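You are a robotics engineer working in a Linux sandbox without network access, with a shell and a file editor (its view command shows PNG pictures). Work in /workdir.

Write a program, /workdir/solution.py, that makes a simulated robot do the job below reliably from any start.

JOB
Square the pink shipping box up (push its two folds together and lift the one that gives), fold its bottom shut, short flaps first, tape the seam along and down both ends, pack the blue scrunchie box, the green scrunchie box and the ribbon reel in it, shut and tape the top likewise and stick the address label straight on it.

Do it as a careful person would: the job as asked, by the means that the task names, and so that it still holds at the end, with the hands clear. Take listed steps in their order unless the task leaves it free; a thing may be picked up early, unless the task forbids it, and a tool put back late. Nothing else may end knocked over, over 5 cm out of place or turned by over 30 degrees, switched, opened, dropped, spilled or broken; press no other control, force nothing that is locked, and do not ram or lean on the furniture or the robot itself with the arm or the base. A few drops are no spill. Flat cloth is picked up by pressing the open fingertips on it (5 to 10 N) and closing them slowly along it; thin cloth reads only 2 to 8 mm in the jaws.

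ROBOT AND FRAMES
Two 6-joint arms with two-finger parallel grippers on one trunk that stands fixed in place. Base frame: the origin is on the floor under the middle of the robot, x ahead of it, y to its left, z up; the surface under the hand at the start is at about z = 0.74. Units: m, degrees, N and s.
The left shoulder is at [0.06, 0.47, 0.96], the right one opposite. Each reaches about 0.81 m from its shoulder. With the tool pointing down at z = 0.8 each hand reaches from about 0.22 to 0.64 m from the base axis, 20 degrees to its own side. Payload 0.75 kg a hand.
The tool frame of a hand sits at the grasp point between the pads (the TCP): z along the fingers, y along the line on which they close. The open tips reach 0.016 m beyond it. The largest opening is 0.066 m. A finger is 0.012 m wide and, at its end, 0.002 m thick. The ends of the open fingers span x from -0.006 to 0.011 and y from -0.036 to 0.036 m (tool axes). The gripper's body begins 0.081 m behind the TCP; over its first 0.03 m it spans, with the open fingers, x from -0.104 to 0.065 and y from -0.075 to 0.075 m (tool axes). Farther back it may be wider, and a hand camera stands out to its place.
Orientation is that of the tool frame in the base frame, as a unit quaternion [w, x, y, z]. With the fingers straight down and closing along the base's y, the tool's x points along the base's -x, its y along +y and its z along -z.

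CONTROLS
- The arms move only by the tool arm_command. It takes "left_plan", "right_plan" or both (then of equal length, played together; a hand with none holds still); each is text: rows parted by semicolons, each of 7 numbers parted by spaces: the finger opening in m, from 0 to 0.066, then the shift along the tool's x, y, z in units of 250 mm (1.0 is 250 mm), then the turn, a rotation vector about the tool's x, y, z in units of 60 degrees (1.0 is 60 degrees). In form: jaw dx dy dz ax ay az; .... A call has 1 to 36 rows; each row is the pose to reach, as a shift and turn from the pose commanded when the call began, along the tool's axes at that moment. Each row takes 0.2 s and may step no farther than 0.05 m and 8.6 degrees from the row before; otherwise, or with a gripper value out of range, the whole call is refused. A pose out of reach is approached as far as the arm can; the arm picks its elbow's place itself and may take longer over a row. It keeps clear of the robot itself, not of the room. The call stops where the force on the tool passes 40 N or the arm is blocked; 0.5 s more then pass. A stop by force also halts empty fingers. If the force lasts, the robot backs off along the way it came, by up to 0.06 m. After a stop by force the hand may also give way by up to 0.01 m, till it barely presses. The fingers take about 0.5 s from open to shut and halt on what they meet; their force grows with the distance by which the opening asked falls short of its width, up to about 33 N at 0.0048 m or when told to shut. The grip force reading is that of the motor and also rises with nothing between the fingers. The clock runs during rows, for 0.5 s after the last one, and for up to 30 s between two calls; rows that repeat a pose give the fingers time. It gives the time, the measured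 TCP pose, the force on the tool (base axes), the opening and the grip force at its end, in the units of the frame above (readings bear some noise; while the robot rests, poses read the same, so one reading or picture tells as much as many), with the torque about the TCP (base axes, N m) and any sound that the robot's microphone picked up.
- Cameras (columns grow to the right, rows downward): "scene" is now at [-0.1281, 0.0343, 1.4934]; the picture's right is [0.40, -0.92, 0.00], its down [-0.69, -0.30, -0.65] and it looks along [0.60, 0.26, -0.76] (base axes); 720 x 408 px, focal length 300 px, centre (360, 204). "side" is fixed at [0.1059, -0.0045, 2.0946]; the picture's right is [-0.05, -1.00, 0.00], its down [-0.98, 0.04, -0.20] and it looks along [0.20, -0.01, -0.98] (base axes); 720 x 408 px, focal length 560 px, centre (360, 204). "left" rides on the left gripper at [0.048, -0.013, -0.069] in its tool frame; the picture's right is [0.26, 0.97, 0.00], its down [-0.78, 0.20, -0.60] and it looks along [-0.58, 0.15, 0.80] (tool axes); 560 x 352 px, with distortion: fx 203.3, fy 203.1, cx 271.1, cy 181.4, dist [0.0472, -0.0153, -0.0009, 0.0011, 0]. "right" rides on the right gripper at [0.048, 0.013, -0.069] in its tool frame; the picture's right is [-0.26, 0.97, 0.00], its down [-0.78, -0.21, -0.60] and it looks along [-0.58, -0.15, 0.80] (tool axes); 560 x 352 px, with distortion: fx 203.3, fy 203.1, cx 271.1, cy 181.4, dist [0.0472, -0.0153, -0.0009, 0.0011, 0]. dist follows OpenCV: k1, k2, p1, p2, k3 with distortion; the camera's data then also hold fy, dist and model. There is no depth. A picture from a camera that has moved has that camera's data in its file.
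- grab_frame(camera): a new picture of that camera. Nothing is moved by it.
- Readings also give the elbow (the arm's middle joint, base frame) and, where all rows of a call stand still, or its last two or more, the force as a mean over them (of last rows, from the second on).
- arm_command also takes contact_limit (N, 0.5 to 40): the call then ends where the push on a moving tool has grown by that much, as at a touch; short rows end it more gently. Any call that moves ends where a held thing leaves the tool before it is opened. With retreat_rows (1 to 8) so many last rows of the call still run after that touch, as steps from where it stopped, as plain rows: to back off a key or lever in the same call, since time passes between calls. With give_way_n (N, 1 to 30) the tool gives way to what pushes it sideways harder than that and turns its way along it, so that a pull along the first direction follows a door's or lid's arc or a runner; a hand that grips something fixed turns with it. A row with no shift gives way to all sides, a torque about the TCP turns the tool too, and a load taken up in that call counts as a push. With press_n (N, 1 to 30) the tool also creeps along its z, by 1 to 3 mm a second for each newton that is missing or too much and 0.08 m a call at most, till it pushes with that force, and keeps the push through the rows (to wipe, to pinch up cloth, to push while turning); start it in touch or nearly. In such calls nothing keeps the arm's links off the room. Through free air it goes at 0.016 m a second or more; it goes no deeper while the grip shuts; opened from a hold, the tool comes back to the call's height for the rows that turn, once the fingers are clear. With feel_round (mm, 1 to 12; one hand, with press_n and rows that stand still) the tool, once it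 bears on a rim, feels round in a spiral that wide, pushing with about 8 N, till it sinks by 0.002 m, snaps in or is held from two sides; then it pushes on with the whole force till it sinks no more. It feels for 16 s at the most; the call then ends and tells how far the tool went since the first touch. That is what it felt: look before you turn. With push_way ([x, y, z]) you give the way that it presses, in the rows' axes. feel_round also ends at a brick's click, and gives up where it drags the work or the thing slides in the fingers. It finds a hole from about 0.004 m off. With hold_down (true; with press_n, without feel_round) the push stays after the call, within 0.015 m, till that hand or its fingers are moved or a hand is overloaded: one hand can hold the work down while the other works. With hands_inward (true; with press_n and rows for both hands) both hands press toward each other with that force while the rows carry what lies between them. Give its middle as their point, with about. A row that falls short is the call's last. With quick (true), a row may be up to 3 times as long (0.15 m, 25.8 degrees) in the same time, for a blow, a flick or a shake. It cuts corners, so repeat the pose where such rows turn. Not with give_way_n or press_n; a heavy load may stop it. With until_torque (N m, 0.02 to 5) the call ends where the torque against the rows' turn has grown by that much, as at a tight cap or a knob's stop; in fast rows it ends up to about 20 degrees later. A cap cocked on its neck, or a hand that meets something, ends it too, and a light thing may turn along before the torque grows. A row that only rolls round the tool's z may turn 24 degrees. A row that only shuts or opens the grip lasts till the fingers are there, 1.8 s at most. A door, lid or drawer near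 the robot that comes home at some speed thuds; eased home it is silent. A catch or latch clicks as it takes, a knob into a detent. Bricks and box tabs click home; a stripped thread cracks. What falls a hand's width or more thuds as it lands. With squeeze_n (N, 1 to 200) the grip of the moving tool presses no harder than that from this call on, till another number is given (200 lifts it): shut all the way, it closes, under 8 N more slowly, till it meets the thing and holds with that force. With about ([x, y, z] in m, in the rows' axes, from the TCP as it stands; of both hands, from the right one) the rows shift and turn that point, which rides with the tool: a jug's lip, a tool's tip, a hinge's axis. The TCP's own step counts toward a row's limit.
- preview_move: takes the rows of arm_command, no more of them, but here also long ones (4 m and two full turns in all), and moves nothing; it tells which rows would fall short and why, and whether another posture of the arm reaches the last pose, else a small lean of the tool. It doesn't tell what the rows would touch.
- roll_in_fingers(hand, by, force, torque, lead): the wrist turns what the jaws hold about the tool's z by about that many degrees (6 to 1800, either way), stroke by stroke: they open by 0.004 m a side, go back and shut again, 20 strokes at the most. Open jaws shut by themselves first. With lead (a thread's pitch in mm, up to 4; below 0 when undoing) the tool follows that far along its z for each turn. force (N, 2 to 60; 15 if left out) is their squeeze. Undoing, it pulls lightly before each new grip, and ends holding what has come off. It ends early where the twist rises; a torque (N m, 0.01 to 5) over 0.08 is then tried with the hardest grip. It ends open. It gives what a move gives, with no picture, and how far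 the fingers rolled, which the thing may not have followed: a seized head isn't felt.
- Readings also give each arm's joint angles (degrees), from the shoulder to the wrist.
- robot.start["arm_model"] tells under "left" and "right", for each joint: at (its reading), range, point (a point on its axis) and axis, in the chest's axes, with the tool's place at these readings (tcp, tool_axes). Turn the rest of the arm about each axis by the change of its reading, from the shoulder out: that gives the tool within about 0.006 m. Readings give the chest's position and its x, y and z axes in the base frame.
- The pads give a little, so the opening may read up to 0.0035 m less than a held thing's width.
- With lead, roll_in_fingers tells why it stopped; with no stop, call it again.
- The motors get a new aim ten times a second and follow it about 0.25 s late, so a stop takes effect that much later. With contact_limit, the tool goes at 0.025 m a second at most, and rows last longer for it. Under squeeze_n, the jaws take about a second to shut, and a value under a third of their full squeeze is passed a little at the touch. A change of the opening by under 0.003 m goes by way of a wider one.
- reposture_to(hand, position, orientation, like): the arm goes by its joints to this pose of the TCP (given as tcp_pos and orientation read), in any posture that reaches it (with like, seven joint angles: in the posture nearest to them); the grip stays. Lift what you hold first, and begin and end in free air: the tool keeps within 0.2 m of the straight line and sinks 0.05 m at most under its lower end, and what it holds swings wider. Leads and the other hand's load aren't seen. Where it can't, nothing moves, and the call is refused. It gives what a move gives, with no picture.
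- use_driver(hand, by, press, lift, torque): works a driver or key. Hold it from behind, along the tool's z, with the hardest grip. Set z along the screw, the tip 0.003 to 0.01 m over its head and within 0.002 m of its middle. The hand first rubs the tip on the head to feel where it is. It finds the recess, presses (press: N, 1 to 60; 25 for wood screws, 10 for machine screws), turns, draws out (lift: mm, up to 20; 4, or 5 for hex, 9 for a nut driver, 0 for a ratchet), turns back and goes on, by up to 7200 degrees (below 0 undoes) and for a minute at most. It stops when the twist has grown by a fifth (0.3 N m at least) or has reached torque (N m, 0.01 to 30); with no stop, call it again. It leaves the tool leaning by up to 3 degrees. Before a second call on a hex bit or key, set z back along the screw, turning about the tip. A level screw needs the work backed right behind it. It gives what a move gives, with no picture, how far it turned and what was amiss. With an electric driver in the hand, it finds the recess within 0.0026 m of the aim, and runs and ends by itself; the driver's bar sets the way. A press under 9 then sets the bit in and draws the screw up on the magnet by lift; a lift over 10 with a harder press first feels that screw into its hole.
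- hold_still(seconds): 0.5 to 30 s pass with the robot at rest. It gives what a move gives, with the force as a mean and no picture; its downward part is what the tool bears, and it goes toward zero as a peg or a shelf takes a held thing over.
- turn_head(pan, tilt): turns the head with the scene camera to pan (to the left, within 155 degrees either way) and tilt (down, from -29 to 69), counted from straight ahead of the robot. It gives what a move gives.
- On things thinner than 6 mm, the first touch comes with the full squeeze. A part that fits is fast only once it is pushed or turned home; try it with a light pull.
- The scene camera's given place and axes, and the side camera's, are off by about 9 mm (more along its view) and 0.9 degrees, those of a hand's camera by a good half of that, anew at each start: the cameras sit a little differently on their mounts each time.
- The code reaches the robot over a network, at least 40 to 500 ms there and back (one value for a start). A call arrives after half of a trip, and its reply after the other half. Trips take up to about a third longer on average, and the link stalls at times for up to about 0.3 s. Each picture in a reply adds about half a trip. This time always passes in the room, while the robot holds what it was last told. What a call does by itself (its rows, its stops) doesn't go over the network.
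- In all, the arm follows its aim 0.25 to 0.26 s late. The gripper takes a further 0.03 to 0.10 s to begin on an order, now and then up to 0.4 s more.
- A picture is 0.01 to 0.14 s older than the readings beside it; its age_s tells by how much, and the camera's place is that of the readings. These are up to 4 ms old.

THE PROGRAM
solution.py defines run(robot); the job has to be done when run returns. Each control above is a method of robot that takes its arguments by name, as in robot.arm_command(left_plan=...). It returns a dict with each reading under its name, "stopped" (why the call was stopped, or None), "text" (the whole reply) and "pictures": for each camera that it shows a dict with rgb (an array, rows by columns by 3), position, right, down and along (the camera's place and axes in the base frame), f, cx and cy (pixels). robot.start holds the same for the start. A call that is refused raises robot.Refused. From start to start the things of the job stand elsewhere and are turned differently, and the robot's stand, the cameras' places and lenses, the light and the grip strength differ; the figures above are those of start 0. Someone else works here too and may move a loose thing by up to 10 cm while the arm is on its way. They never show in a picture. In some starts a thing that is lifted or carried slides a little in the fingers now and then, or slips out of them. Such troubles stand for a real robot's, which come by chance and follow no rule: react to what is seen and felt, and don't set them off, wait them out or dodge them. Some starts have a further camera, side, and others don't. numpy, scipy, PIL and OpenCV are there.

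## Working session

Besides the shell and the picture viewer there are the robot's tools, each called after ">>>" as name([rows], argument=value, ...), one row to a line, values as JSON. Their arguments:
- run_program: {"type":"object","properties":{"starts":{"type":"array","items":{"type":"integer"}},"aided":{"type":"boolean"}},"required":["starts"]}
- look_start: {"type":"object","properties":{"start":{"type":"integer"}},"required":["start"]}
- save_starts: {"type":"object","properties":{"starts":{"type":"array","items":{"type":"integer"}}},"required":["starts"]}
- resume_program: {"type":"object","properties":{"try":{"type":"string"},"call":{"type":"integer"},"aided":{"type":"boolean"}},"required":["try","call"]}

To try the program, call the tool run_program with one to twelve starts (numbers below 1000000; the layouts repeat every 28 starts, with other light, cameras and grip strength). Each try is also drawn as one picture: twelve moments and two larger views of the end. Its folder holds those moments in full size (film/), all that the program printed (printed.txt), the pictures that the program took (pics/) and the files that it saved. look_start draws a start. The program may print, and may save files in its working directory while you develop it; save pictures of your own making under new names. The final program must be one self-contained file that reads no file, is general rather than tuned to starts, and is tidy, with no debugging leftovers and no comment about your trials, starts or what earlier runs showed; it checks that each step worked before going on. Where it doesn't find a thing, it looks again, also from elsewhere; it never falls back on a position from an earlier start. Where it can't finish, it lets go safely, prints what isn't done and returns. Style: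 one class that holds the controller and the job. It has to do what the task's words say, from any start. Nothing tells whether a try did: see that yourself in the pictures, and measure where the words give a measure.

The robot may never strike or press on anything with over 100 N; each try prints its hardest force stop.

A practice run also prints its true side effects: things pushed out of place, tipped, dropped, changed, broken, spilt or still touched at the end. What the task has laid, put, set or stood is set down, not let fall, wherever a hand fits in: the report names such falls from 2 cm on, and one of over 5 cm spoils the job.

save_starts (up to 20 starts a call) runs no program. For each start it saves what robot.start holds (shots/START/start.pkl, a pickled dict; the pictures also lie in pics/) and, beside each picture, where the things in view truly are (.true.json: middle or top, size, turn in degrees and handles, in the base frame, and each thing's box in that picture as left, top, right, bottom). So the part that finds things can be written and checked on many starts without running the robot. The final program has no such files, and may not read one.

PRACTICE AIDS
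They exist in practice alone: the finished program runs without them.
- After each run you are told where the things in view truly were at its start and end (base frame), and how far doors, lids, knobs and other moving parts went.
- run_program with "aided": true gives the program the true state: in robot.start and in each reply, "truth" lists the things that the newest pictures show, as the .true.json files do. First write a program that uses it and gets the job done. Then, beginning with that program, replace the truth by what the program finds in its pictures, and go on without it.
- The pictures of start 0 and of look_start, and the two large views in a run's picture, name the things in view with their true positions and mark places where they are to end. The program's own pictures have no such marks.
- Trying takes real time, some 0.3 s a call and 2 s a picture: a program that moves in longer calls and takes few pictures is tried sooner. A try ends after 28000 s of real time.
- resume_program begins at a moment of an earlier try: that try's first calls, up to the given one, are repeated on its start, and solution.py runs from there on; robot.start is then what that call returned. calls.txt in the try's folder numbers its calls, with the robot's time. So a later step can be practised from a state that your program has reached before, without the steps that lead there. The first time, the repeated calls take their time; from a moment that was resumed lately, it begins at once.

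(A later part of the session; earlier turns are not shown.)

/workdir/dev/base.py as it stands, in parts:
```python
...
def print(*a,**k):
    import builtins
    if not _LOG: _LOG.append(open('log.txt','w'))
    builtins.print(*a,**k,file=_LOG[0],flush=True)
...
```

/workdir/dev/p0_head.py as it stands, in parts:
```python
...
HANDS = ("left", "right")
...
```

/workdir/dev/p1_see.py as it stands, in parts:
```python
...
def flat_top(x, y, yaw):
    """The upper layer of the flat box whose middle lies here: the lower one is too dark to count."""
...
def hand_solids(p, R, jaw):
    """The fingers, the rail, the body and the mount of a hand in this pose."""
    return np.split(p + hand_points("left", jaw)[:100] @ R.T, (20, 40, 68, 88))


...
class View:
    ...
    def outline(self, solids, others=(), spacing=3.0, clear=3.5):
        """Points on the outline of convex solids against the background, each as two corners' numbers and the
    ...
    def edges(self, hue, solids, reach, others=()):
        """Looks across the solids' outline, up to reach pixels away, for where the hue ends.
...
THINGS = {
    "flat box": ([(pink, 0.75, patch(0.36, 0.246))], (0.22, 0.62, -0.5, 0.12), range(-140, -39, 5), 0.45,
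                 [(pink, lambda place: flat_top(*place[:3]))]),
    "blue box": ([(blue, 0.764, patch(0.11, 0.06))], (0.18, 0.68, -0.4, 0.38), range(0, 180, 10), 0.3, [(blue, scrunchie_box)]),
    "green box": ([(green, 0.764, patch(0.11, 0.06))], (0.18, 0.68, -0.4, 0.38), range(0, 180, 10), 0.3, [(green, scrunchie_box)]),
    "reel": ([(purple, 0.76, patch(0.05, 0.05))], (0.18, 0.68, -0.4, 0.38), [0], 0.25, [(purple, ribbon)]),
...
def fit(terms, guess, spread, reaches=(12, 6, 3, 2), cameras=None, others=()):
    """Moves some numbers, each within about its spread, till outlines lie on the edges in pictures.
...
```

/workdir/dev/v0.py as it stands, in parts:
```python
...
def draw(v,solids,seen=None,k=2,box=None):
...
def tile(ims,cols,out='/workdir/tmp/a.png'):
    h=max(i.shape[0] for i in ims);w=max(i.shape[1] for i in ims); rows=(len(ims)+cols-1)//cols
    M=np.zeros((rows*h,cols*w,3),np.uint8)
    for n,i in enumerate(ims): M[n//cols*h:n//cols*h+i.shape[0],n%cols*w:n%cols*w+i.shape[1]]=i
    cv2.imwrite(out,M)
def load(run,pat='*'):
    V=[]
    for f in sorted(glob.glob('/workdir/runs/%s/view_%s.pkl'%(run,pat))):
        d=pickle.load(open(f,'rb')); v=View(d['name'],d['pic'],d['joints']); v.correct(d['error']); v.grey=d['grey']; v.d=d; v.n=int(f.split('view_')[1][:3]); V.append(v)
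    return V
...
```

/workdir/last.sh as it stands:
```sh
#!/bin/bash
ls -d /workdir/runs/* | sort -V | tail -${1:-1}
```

>>> run_program(starts=[0,7,18,20,27], aided=true)

```text
start 0: the program crashed; ended at 115 s after 42 calls; force stops 0; side effects: none; picture: runs/064_start0/film.png
truly, at the start (base frame, m): pink shipping box middle [0.386, -0.09, 0.742], turned -88.0 degrees; scrunchie box middle [0.313, 0.212, 0.757], turned 85.0 degrees; pink shipping box inside top [0.344, -0.091, 0.818], turned -88.0 degrees; scrunchie box middle [0.499, 0.237, 0.757], turned 128.0 degrees; ribbon reel middle [0.44, 0.104, 0.753], turned -57.0 degrees; address label middle [0.59, 0.163, 0.816], turned -96.0 degrees; pink shipping box left bottom flap middle [0.302, -0.063, 0.748], turned to 0.0 degrees (shut 90.0, open 0.0); pink shipping box left wall middle [0.385, -0.06, 0.748], turned to 2.0 degrees (shut 90.0, open 0.0); pink shipping box front bottom flap middle [0.299, -0.093, 0.742], turned to 0.0 degrees (shut 90.0, open 0.0); pink shipping box left top flap middle [0.467, -0.057, 0.748], turned to 0.0 degrees (shut 90.0, open 0.0); pink shipping box front top flap middle [0.472, -0.087, 0.742], turned to 0.0 degrees (shut 90.0, open 0.0); pink shipping box back wall middle [0.391, -0.239, 0.751], turned to 178.0 degrees (shut 90.0, open 0.0); pink shipping box back bottom flap middle [0.305, -0.243, 0.751], turned to 0.0 degrees (shut 90.0, open 0.0); pink shipping box back top flap middle [0.477, -0.236, 0.751], turned to 0.0 degrees (shut 90.0, open 0.0); label feeder middle [0.643, 0.157, 0.777], turned -96.0 degrees
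truly, at the end (base frame, m): pink shipping box middle [0.386, -0.09, 0.742], turned -88.0 degrees; scrunchie box middle [0.313, 0.212, 0.757], turned 85.0 degrees; pink shipping box inside top [0.344, -0.091, 0.818], turned -88.0 degrees; scrunchie box middle [0.499, 0.237, 0.757], turned 128.0 degrees; ribbon reel middle [0.44, 0.104, 0.753], turned -57.0 degrees; address label middle [0.59, 0.163, 0.816], turned -96.0 degrees; pink shipping box back wall middle [0.391, -0.239, 0.751], turned to 178.0 degrees (shut 90.0, open 0.0); pink shipping box left wall middle [0.385, -0.06, 0.748], turned to 2.0 degrees (shut 90.0, open 0.0); pink shipping box back top flap middle [0.477, -0.236, 0.751], turned to 0.0 degrees (shut 90.0, open 0.0); pink shipping box left bottom flap middle [0.302, -0.063, 0.748], turned to 0.0 degrees (shut 90.0, open 0.0); pink shipping box left top flap middle [0.467, -0.057, 0.748], turned to 0.0 degrees (shut 90.0, open 0.0); pink shipping box back bottom flap middle [0.305, -0.243, 0.751], turned to 0.0 degrees (shut 90.0, open 0.0); pink shipping box front bottom flap middle [0.299, -0.093, 0.742], turned to 0.0 degrees (shut 90.0, open 0.0); pink shipping box front top flap middle [0.472, -0.087, 0.742], turned to 0.0 degrees (shut 90.0, open 0.0); red tape gun middle [0.424, -0.445, 0.769], turned 8.0 degrees; label feeder middle [0.643, 0.157, 0.777], turned -96.0 degrees
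truly, parts that move: pink shipping box left bottom flap turns from 90 (shut) to 0 (open) degrees: 0 at the start, 0 to 0 on the way, 0 at the end; pink shipping box left wall turns from 90 (shut) to 0 (open) degrees: 2 at the start, 2 to 2 on the way, 2 at the end; pink shipping box front bottom flap turns from 90 (shut) to 0 (open) degrees: 0 at the start, 0 to 0 on the way, 0 at the end; pink shipping box left top flap turns from 90 (shut) to 0 (open) degrees: 0 at the start, 0 to 0 on the way, 0 at the end; pink shipping box front top flap turns from 90 (shut) to 0 (open) degrees: 0 at the start, 0 to 0 on the way, 0 at the end; pink shipping box back wall turns from 90 (shut) to 0 (open) degrees: 178 at the start, 178 to 178 on the way, 178 at the end; pink shipping box back bottom flap turns from 90 (shut) to 0 (open) degrees: 0 at the start, 0 to 0 on the way, 0 at the end; pink shipping box back top flap turns from 90 (shut) to 0 (open) degrees: 0 at the start, 0 to 0 on the way, 0 at the end
Traceback (most recent call last):
  File "solution.py", line 1469, in run
    s.place_flat(); s.save('c')
    ~~~~~~~~~~~~^^
  File "solution.py", line 1137, in place_flat
    self.slide_flat({"left": leans[0], "right": 0}, goal)
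    ~~~~~~~~~~~~~~~^^^^^^^^^^^^^^^^^^^^^^^^^^^^^^^^^^^^^^
  File "solution.py", line 1112, in slide_flat
    self.look_at_flat(leans)
    ~~~~~~~~~~~~~~~~~^^^^^^^
  File "solution.py", line 1447, in look_at_flat
    Packer.look_at_flat(s,hands); log('   flat',f3(s.things['flat box'])); s.err('flat box')
    ~~~~~~~~~~~~~~~~~~~^^^^^^^^^
  File "solution.py", line 1124, in look_at_flat
    raise Failed("the flat box is no longer where it was")
<run_path>.Failed: the flat box is no longer where it was

start 7: the program crashed; ended at 154 s after 68 calls; force stops 0; side effects: none; picture: runs/064_start7/film.png
truly, at the start (base frame, m): scrunchie box middle [0.411, 0.084, 0.757], turned 122.0 degrees; pink shipping box inside top [0.255, -0.14, 0.818], turned -57.0 degrees; scrunchie box middle [0.391, 0.218, 0.757], turned 23.0 degrees; ribbon reel middle [0.492, -0.051, 0.753], turned -53.0 degrees; address label middle [0.537, 0.216, 0.816], turned -115.0 degrees; pink shipping box left wall middle [0.273, -0.091, 0.748], turned to 2.0 degrees (shut 90.0, open 0.0); pink shipping box left top flap middle [0.342, -0.046, 0.748], turned to 0.0 degrees (shut 90.0, open 0.0); pink shipping box front top flap middle [0.362, -0.069, 0.742], turned to 0.0 degrees (shut 90.0, open 0.0); pink shipping box back wall middle [0.373, -0.242, 0.751], turned to 178.0 degrees (shut 90.0, open 0.0); pink shipping box left bottom flap middle [0.205, -0.137, 0.748], turned to 0.0 degrees (shut 90.0, open 0.0); pink shipping box back top flap middle [0.445, -0.194, 0.751], turned to 0.0 degrees (shut 90.0, open 0.0); pink shipping box front bottom flap middle [0.218, -0.164, 0.742], turned to 0.0 degrees (shut 90.0, open 0.0); pink shipping box back bottom flap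 middle [0.301, -0.289, 0.751], turned to 0.0 degrees (shut 90.0, open 0.0); label feeder middle [0.585, 0.193, 0.777], turned -115.0 degrees; red tape gun middle [0.383, -0.422, 0.769], turned 8.0 degrees; shipping box leaflet middle [0.7, -0.174, 0.873], turned -92.0 degrees
truly, at the end (base frame, m): pink shipping box middle [0.317, -0.113, 0.742], turned -59.0 degrees; scrunchie box middle [0.278, 0.216, 0.757], turned 90.0 degrees; pink shipping box inside top [0.281, -0.135, 0.818], turned -59.0 degrees; scrunchie box middle [0.394, 0.136, 0.757], turned 21.0 degrees; ribbon reel middle [0.256, 0.315, 0.753], turned -112.0 degrees; address label middle [0.537, 0.216, 0.816], turned -115.0 degrees; pink shipping box back wall middle [0.395, -0.241, 0.751], turned to 178.0 degrees (shut 90.0, open 0.0); pink shipping box left wall middle [0.302, -0.088, 0.748], turned to 2.0 degrees (shut 90.0, open 0.0); pink shipping box back top flap middle [0.469, -0.196, 0.751], turned to 0.0 degrees (shut 90.0, open 0.0); pink shipping box back bottom flap middle [0.322, -0.286, 0.751], turned to 0.0 degrees (shut 90.0, open 0.0); pink shipping box left bottom flap middle [0.231, -0.131, 0.748], turned to 0.0 degrees (shut 90.0, open 0.0); pink shipping box left top flap middle [0.372, -0.045, 0.748], turned to 0.0 degrees (shut 90.0, open 0.0); pink shipping box front bottom flap middle [0.244, -0.158, 0.742], turned to 0.0 degrees (shut 90.0, open 0.0); pink shipping box front top flap middle [0.391, -0.068, 0.742], turned to 0.0 degrees (shut 90.0, open 0.0); red tape gun middle [0.384, -0.423, 0.769], turned 7.0 degrees; shipping box leaflet middle [0.7, -0.174, 0.873], turned -92.0 degrees
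truly, parts that move: pink shipping box left wall turns from 90 (shut) to 0 (open) degrees: 2 at the start, 2 to 2 on the way, 2 at the end; pink shipping box left top flap turns from 90 (shut) to 0 (open) degrees: 0 at the start, 0 to 0 on the way, 0 at the end; pink shipping box front top flap turns from 90 (shut) to 0 (open) degrees: 0 at the start, 0 to 0 on the way, 0 at the end; pink shipping box back wall turns from 90 (shut) to 0 (open) degrees: 178 at the start, 178 to 178 on the way, 178 at the end; pink shipping box left bottom flap turns from 90 (shut) to 0 (open) degrees: 0 at the start, 0 to 0 on the way, 0 at the end; pink shipping box back top flap turns from 90 (shut) to 0 (open) degrees: 0 at the start, 0 to 0 on the way, 0 at the end; pink shipping box front bottom flap turns from 90 (shut) to 0 (open) degrees: 0 at the start, 0 to 0 on the way, 0 at the end; pink shipping box back bottom flap turns from 90 (shut) to 0 (open) degrees: 0 at the start, 0 to 0 on the way, 0 at the end
Traceback (most recent call last):
  File "solution.py", line 1469, in run
    s.place_flat(); s.save('c')
    ~~~~~~~~~~~~^^
  File "solution.py", line 1137, in place_flat
    self.slide_flat({"left": leans[0], "right": 0}, goal)
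    ~~~~~~~~~~~~~~~^^^^^^^^^^^^^^^^^^^^^^^^^^^^^^^^^^^^^^
  File "solution.py", line 1112, in slide_flat
    self.look_at_flat(leans)
    ~~~~~~~~~~~~~~~~~^^^^^^^
  File "solution.py", line 1447, in look_at_flat
    Packer.look_at_flat(s,hands); log('   flat',f3(s.things['flat box'])); s.err('flat box')
    ~~~~~~~~~~~~~~~~~~~^^^^^^^^^
  File "solution.py", line 1124, in look_at_flat
    raise Failed("the flat box is no longer where it was")
<run_path>.Failed: the flat box is no longer where it was

start 18: the program crashed; ended at 201 s after 95 calls; force stops 1, the hardest at 40 N; side effects: none; picture: runs/064_start18/film.png
truly, at the start (base frame, m): pink shipping box middle [0.321, -0.165, 0.742], turned -78.0 degrees; scrunchie box middle [0.304, 0.035, 0.757], turned 113.0 degrees; pink shipping box inside top [0.28, -0.174, 0.818], turned -78.0 degrees; scrunchie box middle [0.353, 0.165, 0.757], turned -82.0 degrees; ribbon reel middle [0.48, -0.039, 0.753], turned 158.0 degrees; address label middle [0.465, 0.149, 0.816], turned -88.0 degrees; label feeder middle [0.518, 0.151, 0.777], turned -88.0 degrees; pink shipping box left top flap middle [0.395, -0.118, 0.748], turned to 0.0 degrees (shut 90.0, open 0.0); pink shipping box left wall middle [0.315, -0.135, 0.748], turned to 2.0 degrees (shut 90.0, open 0.0); pink shipping box left bottom flap middle [0.234, -0.153, 0.748], turned to 0.0 degrees (shut 90.0, open 0.0); pink shipping box front bottom flap middle [0.237, -0.183, 0.742], turned to 0.0 degrees (shut 90.0, open 0.0); pink shipping box front top flap middle [0.406, -0.146, 0.742], turned to 0.0 degrees (shut 90.0, open 0.0); pink shipping box back wall middle [0.354, -0.311, 0.751], turned to 178.0 degrees (shut 90.0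, open 0.0); pink shipping box back bottom flap middle [0.269, -0.33, 0.751], turned to 0.0 degrees (shut 90.0, open 0.0); pink shipping box back top flap middle [0.438, -0.293, 0.751], turned to 0.0 degrees (shut 90.0, open 0.0); shipping box leaflet middle [0.665, -0.226, 0.873], turned -84.0 degrees
truly, at the end (base frame, m): pink shipping box middle [0.403, -0.121, 0.742], turned -95.0 degrees; scrunchie box middle [0.278, 0.175, 0.757], turned 89.0 degrees; pink shipping box inside top [0.361, -0.117, 0.818], turned -95.0 degrees; scrunchie box middle [0.353, 0.165, 0.757], turned -82.0 degrees; ribbon reel middle [0.252, 0.08, 0.753], turned 68.0 degrees; address label middle [0.465, 0.149, 0.816], turned -88.0 degrees; pink shipping box right bottom flap middle [0.305, -0.291, 0.76], turned to -0.0 degrees (shut 90.0, open 0.0); pink shipping box back bottom flap middle [0.305, -0.258, 0.781], turned to 0.8 degrees (shut 90.0, open 0.0); pink shipping box right wall middle [0.388, -0.299, 0.76], turned to 13.7 degrees (shut 90.0, open 0.0); pink shipping box back wall middle [0.39, -0.266, 0.781], turned to 166.3 degrees (shut 90.0, open 0.0); pink shipping box right top flap middle [0.47, -0.306, 0.76], turned to -0.0 degrees (shut 90.0, open 0.0); pink shipping box back top flap middle [0.476, -0.274, 0.781], turned to 0.0 degrees (shut 90.0, open 0.0); pink shipping box front bottom flap middle [0.317, -0.113, 0.742], turned to 0.8 degrees (shut 90.0, open 0.0); pink shipping box left bottom flap middle [0.324, -0.081, 0.763], turned to -0.0 degrees (shut 90.0, open 0.0); pink shipping box left wall middle [0.406, -0.088, 0.763], turned to 13.7 degrees (shut 90.0, open 0.0); pink shipping box front top flap middle [0.489, -0.128, 0.742], turned to 0.9 degrees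 (shut 90.0, open 0.0)
truly, parts that move: pink shipping box left top flap turns from 90 (shut) to 0 (open) degrees: 0 at the start, 0 to 0 on the way, 0 at the end; pink shipping box left wall turns from 90 (shut) to 0 (open) degrees: 2 at the start, 2 to 76.6 on the way, 13.7 at the end; pink shipping box left bottom flap turns from 90 (shut) to 0 (open) degrees: 0 at the start, 0 to 0 on the way, -0 at the end; pink shipping box front bottom flap turns from 90 (shut) to 0 (open) degrees: 0 at the start, 0 to 0.8 on the way, 0.8 at the end; pink shipping box front top flap turns from 90 (shut) to 0 (open) degrees: 0 at the start, 0 to 1.2 on the way, 0.9 at the end; pink shipping box back wall turns from 90 (shut) to 0 (open) degrees: 178 at the start, 103.4 to 178 on the way, 166.3 at the end; pink shipping box back bottom flap turns from 90 (shut) to 0 (open) degrees: 0 at the start, 0 to 0.8 on the way, 0.8 at the end; pink shipping box back top flap turns from 90 (shut) to 0 (open) degrees: 0 at the start, 0 to 0 on the way, 0 at the end
Traceback (most recent call last):
  File "solution.py", line 1477, in run
    place=s.stand_up(lying); s.walls['flat box']=[(*place[:3],0.35,0.1,0.99)]; s.save('f')
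  File "solution.py", line 1197, in stand_up
    raise Failed("the fingers missed the bottom flap")
<run_path>.Failed: the fingers missed the bottom flap

start 20: the program crashed; ended at 134 s after 46 calls; force stops 0; side effects: none; picture: runs/064_start20/film.png
truly, at the start (base frame, m): pink shipping box middle [0.353, -0.116, 0.742], turned -65.0 degrees; scrunchie box middle [0.513, 0.283, 0.757], turned 178.0 degrees; pink shipping box inside top [0.315, -0.134, 0.818], turned -65.0 degrees; scrunchie box middle [0.328, 0.097, 0.757], turned 159.0 degrees; ribbon reel middle [0.3, 0.257, 0.753], turned -58.0 degrees; address label middle [0.489, 0.17, 0.816], turned -93.0 degrees; pink shipping box left bottom flap middle [0.265, -0.123, 0.748], turned to 0.0 degrees (shut 90.0, open 0.0); label feeder middle [0.542, 0.167, 0.777], turned -93.0 degrees; pink shipping box left wall middle [0.34, -0.089, 0.748], turned to 2.0 degrees (shut 90.0, open 0.0); pink shipping box front bottom flap middle [0.275, -0.152, 0.742], turned to 0.0 degrees (shut 90.0, open 0.0); pink shipping box left top flap middle [0.415, -0.054, 0.748], turned to 0.0 degrees (shut 90.0, open 0.0); pink shipping box front top flap middle [0.431, -0.079, 0.742], turned to 0.0 degrees (shut 90.0, open 0.0); pink shipping box back bottom flap middle [0.338, -0.288, 0.751], turned to 0.0 degrees (shut 90.0, open 0.0); pink shipping box back wall middle [0.416, -0.252, 0.751], turned to 178.0 degrees (shut 90.0, open 0.0); pink shipping box back top flap middle [0.495, -0.215, 0.751], turned to 0.0 degrees (shut 90.0, open 0.0)
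truly, at the end (base frame, m): scrunchie box middle [0.513, 0.283, 0.757], turned 178.0 degrees; pink shipping box inside top [0.315, -0.134, 0.818], turned -65.0 degrees; scrunchie box middle [0.328, 0.097, 0.757], turned 159.0 degrees; ribbon reel middle [0.3, 0.257, 0.753], turned -58.0 degrees; address label middle [0.489, 0.17, 0.816], turned -93.0 degrees; label feeder middle [0.542, 0.167, 0.777], turned -93.0 degrees; desk lamp switch middle [0.723, 0.433, 0.882], slid to -0.0 (shut 0.0, open 0.002); tissue paper pack middle [0.757, 0.217, 0.754], turned -94.0 degrees; desk lamp middle [0.651, 0.48, 1.088], turned -90.0 degrees; yellow rag middle [0.493, 0.608, 0.863], its own corners [[0.404, 0.68, 0.863], [0.422, 0.523, 0.863], [0.578, 0.538, 0.866], [0.561, 0.694, 0.863]], 100% lying open; red tape gun middle [0.398, -0.442, 0.769], turned 15.0 degrees; pink shipping box left top flap middle [0.415, -0.054, 0.748], turned to 0.0 degrees (shut 90.0, open 0.0); pink shipping box back bottom flap middle [0.338, -0.288, 0.751], turned to 0.0 degrees (shut 90.0, open 0.0); pink shipping box front top flap middle [0.431, -0.079, 0.742], turned to 0.0 degrees (shut 90.0, open 0.0); pink shipping box back wall middle [0.416, -0.252, 0.751], turned to 178.0 degrees (shut 90.0, open 0.0); pink shipping box left wall middle [0.34, -0.089, 0.748], turned to 2.0 degrees (shut 90.0, open 0.0)
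truly, parts that move: pink shipping box left bottom flap turns from 90 (shut) to 0 (open) degrees: 0 at the start, 0 to 0 on the way, 0 at the end; pink shipping box left wall turns from 90 (shut) to 0 (open) degrees: 2 at the start, 2 to 2 on the way, 2 at the end; pink shipping box front bottom flap turns from 90 (shut) to 0 (open) degrees: 0 at the start, 0 to 0 on the way, 0 at the end; pink shipping box left top flap turns from 90 (shut) to 0 (open) degrees: 0 at the start, 0 to 0 on the way, 0 at the end; pink shipping box front top flap turns from 90 (shut) to 0 (open) degrees: 0 at the start, 0 to 0 on the way, 0 at the end; pink shipping box back bottom flap turns from 90 (shut) to 0 (open) degrees: 0 at the start, 0 to 0 on the way, 0 at the end; pink shipping box back wall turns from 90 (shut) to 0 (open) degrees: 178 at the start, 178 to 178 on the way, 178 at the end; pink shipping box back top flap turns from 90 (shut) to 0 (open) degrees: 0 at the start, 0 to 0 on the way, 0 at the end
Traceback (most recent call last):
  File "solution.py", line 1468, in run
    s.clear_table(); s.save('b')
    ~~~~~~~~~~~~~^^
  File "solution.py", line 1041, in clear_table
    self.remove(name, *plan)
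    ~~~~~~~~~~~^^^^^^^^^^^^^
  File "solution.py", line 1440, in remove
    log('remove',name,f3(s.things[name]),a,'t%.0f'%s.last['t']); Packer.remove(s,name,*a)
                                                                 ~~~~~~~~~~~~~^^^^^^^^^^^
  File "solution.py", line 1019, in remove
    self.take_item(hand, name, grip)
    ~~~~~~~~~~~~~~^^^^^^^^^^^^^^^^^^
  File "solution.py", line 999, in take_item
    raise Failed(f"the fingers missed the {name}")
<run_path>.Failed: the fingers missed the blue box

start 27: the program crashed; ended at 220 s after 90 calls; force stops 1, the hardest at 41 N; side effects: order box back bottom is still touched; picture: runs/064_start27/film.png
truly, at the start (base frame, m): pink shipping box middle [0.448, -0.245, 0.742], turned -94.0 degrees; scrunchie box middle [0.343, 0.133, 0.757], turned -89.0 degrees; pink shipping box inside top [0.406, -0.243, 0.818], turned -94.0 degrees; scrunchie box middle [0.441, -0.047, 0.757], turned 168.0 degrees; ribbon reel middle [0.466, 0.077, 0.753], turned 94.0 degrees; address label middle [0.58, 0.032, 0.816], turned -90.0 degrees; pink shipping box left bottom flap middle [0.367, -0.21, 0.748], turned to 0.0 degrees (shut 90.0, open 0.0); pink shipping box front bottom flap middle [0.362, -0.24, 0.742], turned to 0.0 degrees (shut 90.0, open 0.0); pink shipping box left wall middle [0.45, -0.215, 0.748], turned to 2.0 degrees (shut 90.0, open 0.0); pink shipping box back bottom flap middle [0.352, -0.39, 0.751], turned to 0.0 degrees (shut 90.0, open 0.0); pink shipping box back wall middle [0.438, -0.395, 0.751], turned to 178.0 degrees (shut 90.0, open 0.0); pink shipping box left top flap middle [0.532, -0.221, 0.748], turned to 0.0 degrees (shut 90.0, open 0.0); label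 feeder middle [0.633, 0.032, 0.777], turned -90.0 degrees; pink shipping box front top flap middle [0.534, -0.251, 0.742], turned to 0.0 degrees (shut 90.0, open 0.0); pink shipping box back top flap middle [0.525, -0.4, 0.751], turned to 0.0 degrees (shut 90.0, open 0.0)
truly, at the end (base frame, m): pink shipping box middle [0.406, -0.116, 0.745], turned -88.0 degrees; scrunchie box middle [0.343, 0.133, 0.757], turned -89.0 degrees; pink shipping box inside top [0.364, -0.12, 0.822], turned -88.0 degrees; scrunchie box middle [0.273, 0.124, 0.757], turned 90.0 degrees; ribbon reel middle [0.435, 0.147, 0.753], turned -146.0 degrees; address label middle [0.58, 0.032, 0.816], turned -90.0 degrees; pink shipping box right bottom flap middle [0.331, -0.299, 0.742], turned to -0.1 degrees (shut 90.0, open 0.0); pink shipping box back bottom flap middle [0.326, -0.27, 0.749], turned to 0.6 degrees (shut 90.0, open 0.0); pink shipping box back wall middle [0.412, -0.266, 0.749], turned to 178.0 degrees (shut 90.0, open 0.0); pink shipping box front bottom flap middle [0.319, -0.12, 0.746], turned to 0.2 degrees (shut 90.0, open 0.0); pink shipping box back top flap middle [0.498, -0.262, 0.749], turned to 0.1 degrees (shut 90.0, open 0.0); pink shipping box left bottom flap middle [0.322, -0.09, 0.753], turned to -0.0 degrees (shut 90.0, open 0.0); pink shipping box left wall middle [0.404, -0.086, 0.753], turned to 2.0 degrees (shut 90.0, open 0.0); pink shipping box front top flap middle [0.492, -0.112, 0.746], turned to 0.3 degrees (shut 90.0, open 0.0); pink shipping box left top flap middle [0.487, -0.082, 0.753], turned to -0.0 degrees (shut 90.0, open 0.0); red tape gun middle [0.441, -0.619, 0.769], turned 10.0 degrees
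truly, parts that move: pink shipping box left bottom flap turns from 90 (shut) to 0 (open) degrees: 0 at the start, 0 to 0 on the way, -0 at the end; pink shipping box front bottom flap turns from 90 (shut) to 0 (open) degrees: 0 at the start, 0 to 0.2 on the way, 0.2 at the end; pink shipping box left wall turns from 90 (shut) to 0 (open) degrees: 2 at the start, 2 to 2 on the way, 2 at the end; pink shipping box back bottom flap turns from 90 (shut) to 0 (open) degrees: 0 at the start, 0 to 0.7 on the way, 0.6 at the end; pink shipping box back wall turns from 90 (shut) to 0 (open) degrees: 178 at the start, 178 to 178 on the way, 178 at the end; pink shipping box left top flap turns from 90 (shut) to 0 (open) degrees: 0 at the start, 0 to 0 on the way, -0 at the end; pink shipping box front top flap turns from 90 (shut) to 0 (open) degrees: 0 at the start, 0 to 0.3 on the way, 0.3 at the end; pink shipping box back top flap turns from 90 (shut) to 0 (open) degrees: 0 at the start, 0 to 0.1 on the way, 0.1 at the end
Traceback (most recent call last):
  File "solution.py", line 1477, in run
    place=s.stand_up(lying); s.walls['flat box']=[(*place[:3],0.35,0.1,0.99)]; s.save('f')
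  File "solution.py", line 1197, in stand_up
    raise Failed("the fingers missed the bottom flap")
<run_path>.Failed: the fingers missed the bottom flap
```

```bash
cd /workdir; for r in $(./last.sh 5); do echo $r; grep -v -E "checkpoint|^confirm|^   flat" $r/log.txt | sed 's/np.float64//g; s/array//g' | cut -c1-170; tail -3 $r/printed.txt | cut -c1-200; done
```

```text
/workdir/runs/064_start0
   ERR flat box [5 6] 0.7 | blue box [6 6] 1.3 | green box [6 5] -0.4 | reel [4 5] 0.0 | gun [8 9] 2.1 | label [4 6] -89.1
  File "solution.py", line 1124, in look_at_flat
    raise Failed("the flat box is no longer where it was")
<run_path>.Failed: the flat box is no longer where it was
/workdir/runs/064_start7
   ERR flat box [-2 0] 0.0 | blue box [0 -1] -1.8 | green box [1 -0] -0.7 | reel [-4 -1] 0.0 | gun [1 -1] 3.3 | label [-1 -3] 87.9
remove blue box [0.411 0.083 120.235] ('left', ((120.23468058735348), 30, 0), ([ 0.276,  0.214, 90.   ]), ((90.0), 30, 0)) t95
   ERR blue box [-2 -0] 0.2
remove reel [0.488 -0.052 0.000] ('left', (120, 30, 0), ([0.252, 0.31 , 0.   ]), (60, 30, 0)) t117
   ERR reel [-1 -2] 0.0
   ERR flat box [-3 1] 0.1
   ERR flat box [22 2] -2.0
  File "solution.py", line 1124, in look_at_flat
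    raise Failed("the flat box is no longer where it was")
<run_path>.Failed: the flat box is no longer where it was
/workdir/runs/064_start18
   ERR flat box [-1 3] 0.5 | blue box [0 3] -0.7 | green box [0 3] 0.7 | reel [-3 3] 0.0 | gun [2 3] 1.5 | label [-1 3] 89.8
remove blue box [0.304 0.038 112.282] ('left', ((112.28235787853966), 30, 0), ([ 0.276,  0.178, 90.   ]), ((90.0), 30, 0)) t96
   ERR blue box [-4 4] 0.3
remove reel [0.477 -0.036 0.000] ('left', (150, 30, 0), ([0.252, 0.082, 0.   ]), (60, 30, 0)) t119
   ERR reel [-3 4] 0.0
   ERR flat box [0 4] 0.4
   ERR flat box [-4 3] -0.4
   ERR flat box [-1 3] -0.2
   ERR flat box [-3 4] 0.0
   ERR flat box [0 3] 0.5
#78 t166 l [0.366 -0.007 0.760] e [0.0 -0.0 -0.0] [0.0 0.0 0.0] F [4 -4 0] w0.0 q [56 43 88 9 20 -31]
#78 t166 r [0.396 -0.380 0.762] e [0.0 0.0 -0.0] [0.0 0.0 0.0] F [2 -0 1] w0.0 q [17 25 121 -5 36 -79]
   #78 >> stopped in row 7 (left hand): the force on the tool passed its limit at 40 N (the readings are from after the stop); the commanded pose is now the measured one
   #78 pushed [0.4 -0.3] t166 short [0 -0 -0] [0 0 -0] BOX [0.374 -0.123 0.743] yaw -85.0 tilt 1 Lw=3.8
   #79 half 5.8 t170 short [14 17 -3] [7 -19 6] BOX [0.376 -0.123 0.743] yaw -85.0 tilt 0 Lw=18.9
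   #80 lifted 15.6 t172 short [8 11 -3] [8 -12 8] BOX [0.372 -0.129 0.743] yaw -83.0 tilt 1 Lw=32.7
   #82 raised t179 short [2 -1 8] [2 -1 5] BOX [0.370 -0.129 0.751] yaw -82.0 tilt 2 Lw=76.6
   box [0.374 -0.138] [-86.5 26.9] sd [0.7 0.5] [0.3 0.6] agree [9.4]
   #88     true BOX [0.374 -0.141 0.742] yaw -87.0 tilt 0 Fb=0.8
   box [0.374 -0.138] [-86.7 26.7] sd [0.3 0.4] [0.2 0.2] agree [9.0 4.6]
   #91     true BOX [0.374 -0.141 0.742] yaw -87.0 tilt 0 Fb=0.8 Ft=1.2 Lw=27.1
  File "solution.py", line 1197, in stand_up
    raise Failed("the fingers missed the bottom flap")
<run_path>.Failed: the fingers missed the bottom flap
/workdir/runs/064_start20
   ERR flat box [-2 -2] -0.3 | blue box [4 -8] 0.1 | green box [4 -2] 0.3 | reel [4 -4] 0.0 | gun [-2 -1] 3.2 | label [1 -5] 89.0
remove blue box [0.517 0.275 -1.912] ('left', ((178.08822001795238), 0, 0), ([0.332, 0.178, 0.   ]), ((180.0), 0, 0)) t118
   ERR blue box [0 -6] -0.7
  File "solution.py", line 999, in take_item
    raise Failed(f"the fingers missed the {name}")
<run_path>.Failed: the fingers missed the blue box
/workdir/runs/064_start27
   ERR flat box [-3 -7] 0.2 | blue box [4 -5] -0.4 | green box [1 -7] -1.0 | reel [1 -8] 0.0 | gun [-2 -8] 1.1 | label [-1 -9] -89.6
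remove green box [0.442 -0.054 167.012] ('left', ((167.012280414889), 30, 7), ([ 0.272,  0.118, 90.   ]), ((90.0), 30, 0)) t101
   ERR green box [1 -8] 0.0
remove reel [0.467 0.069 0.000] ('left', (150, 30, 0), ([0.44 , 0.142, 0.   ]), (270, 30, 0)) t128
   ERR reel [3 -7] 0.0
   ERR flat box [-5 -6] 0.2
   ERR flat box [-2 -5] 0.2
   ERR flat box [-1 -5] -0.1
   ERR flat box [-0 -6] -0.8
   ERR flat box [-1 -7] -0.8
   #75 pushed [0.9 -1.1] t185 short [11 7 4] [1 -12 -1] BOX [0.411 -0.134 0.743] yaw -88.0 tilt 1 Ft=0.3 Lw=2
   #76 half 18.9 t187 short [4 0 4] [1 -0 -0] BOX [0.407 -0.129 0.742] yaw -88.0 tilt 0 Fb=0.2 Ft=0.3 Lw=2
   #77 lifted 20.1 t190 short [3 -0 4] [0 0 -1] BOX [0.407 -0.130 0.742] yaw -88.0 tilt 0 Fb=0.2 Ft=0.3 Lw=2
   #79 raised t196 short [1 -2 6] [1 1 0] BOX [0.407 -0.119 0.742] yaw -88.0 tilt 0 Fb=0.2 Ft=0.3 Lw=2
   box [0.410 -0.127] [-88.7 0.8] sd [0.8 0.6] [0.3 0.6] agree [9.8]
   #83     true BOX [0.407 -0.119 0.742] yaw -88.0 tilt 0 Fb=0.2
   box [0.407 -0.124] [-88.5 2.3] sd [0.4 0.2] [0.2 0.1] agree [8.7 6.7]
   #86     true BOX [0.407 -0.119 0.742] yaw -88.0 tilt 0 Fb=0.2 Ft=0.3 Lw=2
#87 t214 r [0.306 -0.300 0.780] e [0.0 0.0 -0.0] [0.0 0.0 0.0] F [4 4 -1] w49.3 q [0 38 151 113 67 -100]
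   #87 >> stopped in row 6 (right hand): the force on the tool passed its limit at 41 N (the readings are from after the stop); the commanded pose is now the measured one
  File "solution.py", line 1197, in stand_up
    raise Failed("the fingers missed the bottom flap")
<run_path>.Failed: the fingers missed the bottom flap
```

```bash
cd /workdir/dev; cat > v15.py <<'EOF'
from v0 import *
ims=[]
for run,k in(('064_start0',2),('064_start7',2),('064_start27',None)):
    V=load(run); V=V[-k:] if k else [v for v in V if v.name!='scene' and 70<v.n<76]
    hidden=[x for h in HANDS for x in hand_solids(*V[0].d['tools'][h],0.0)]
    pl,sd,ag=fit([(v,*THINGS['flat box'][4][0]) for v in V],V[0].d['things']['flat box'],(.01,.01,3),(24,12,6,3,2),others=hidden)
    print(run,pl*[1e3,1e3,1],V[0].d['things']['flat box']*[1e3,1e3,1],sd*[1e3,1e3,1],ag)
    for v in V:
        im=draw(v,None,v.edges(pink,flat_top(*pl),3,hidden),k=1)
        for p in v.outline(flat_top(*pl),hidden)[1]: cv2.circle(im,(int(p[0]),int(p[1])),1,(255,255,0),-1)
        for p in v.edges(pink,flat_top(*pl),3,hidden)[1]: cv2.circle(im,(int(p[0]),int(p[1])),1,(0,0,255),-1)
        ims.append(im)
tile(ims,2)
EOF
python3 v15.py
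```

```text
064_start0 [ 392.79 -159.48  -86.84] [ 393.42 -159.19  -87.3 ] [0.36 0.14 0.1 ] [0.05 0.26]
064_start7 [ 353.44 -176.67  -58.79] [ 353.2  -177.07  -58.97] [0.42 0.25 0.2 ] [0.1  0.34]
064_start27 [ 413.53 -226.07  -87.82] [ 414.75 -224.86  -87.83] [0.18 0.15 0.07] [0.11 0.64]
```

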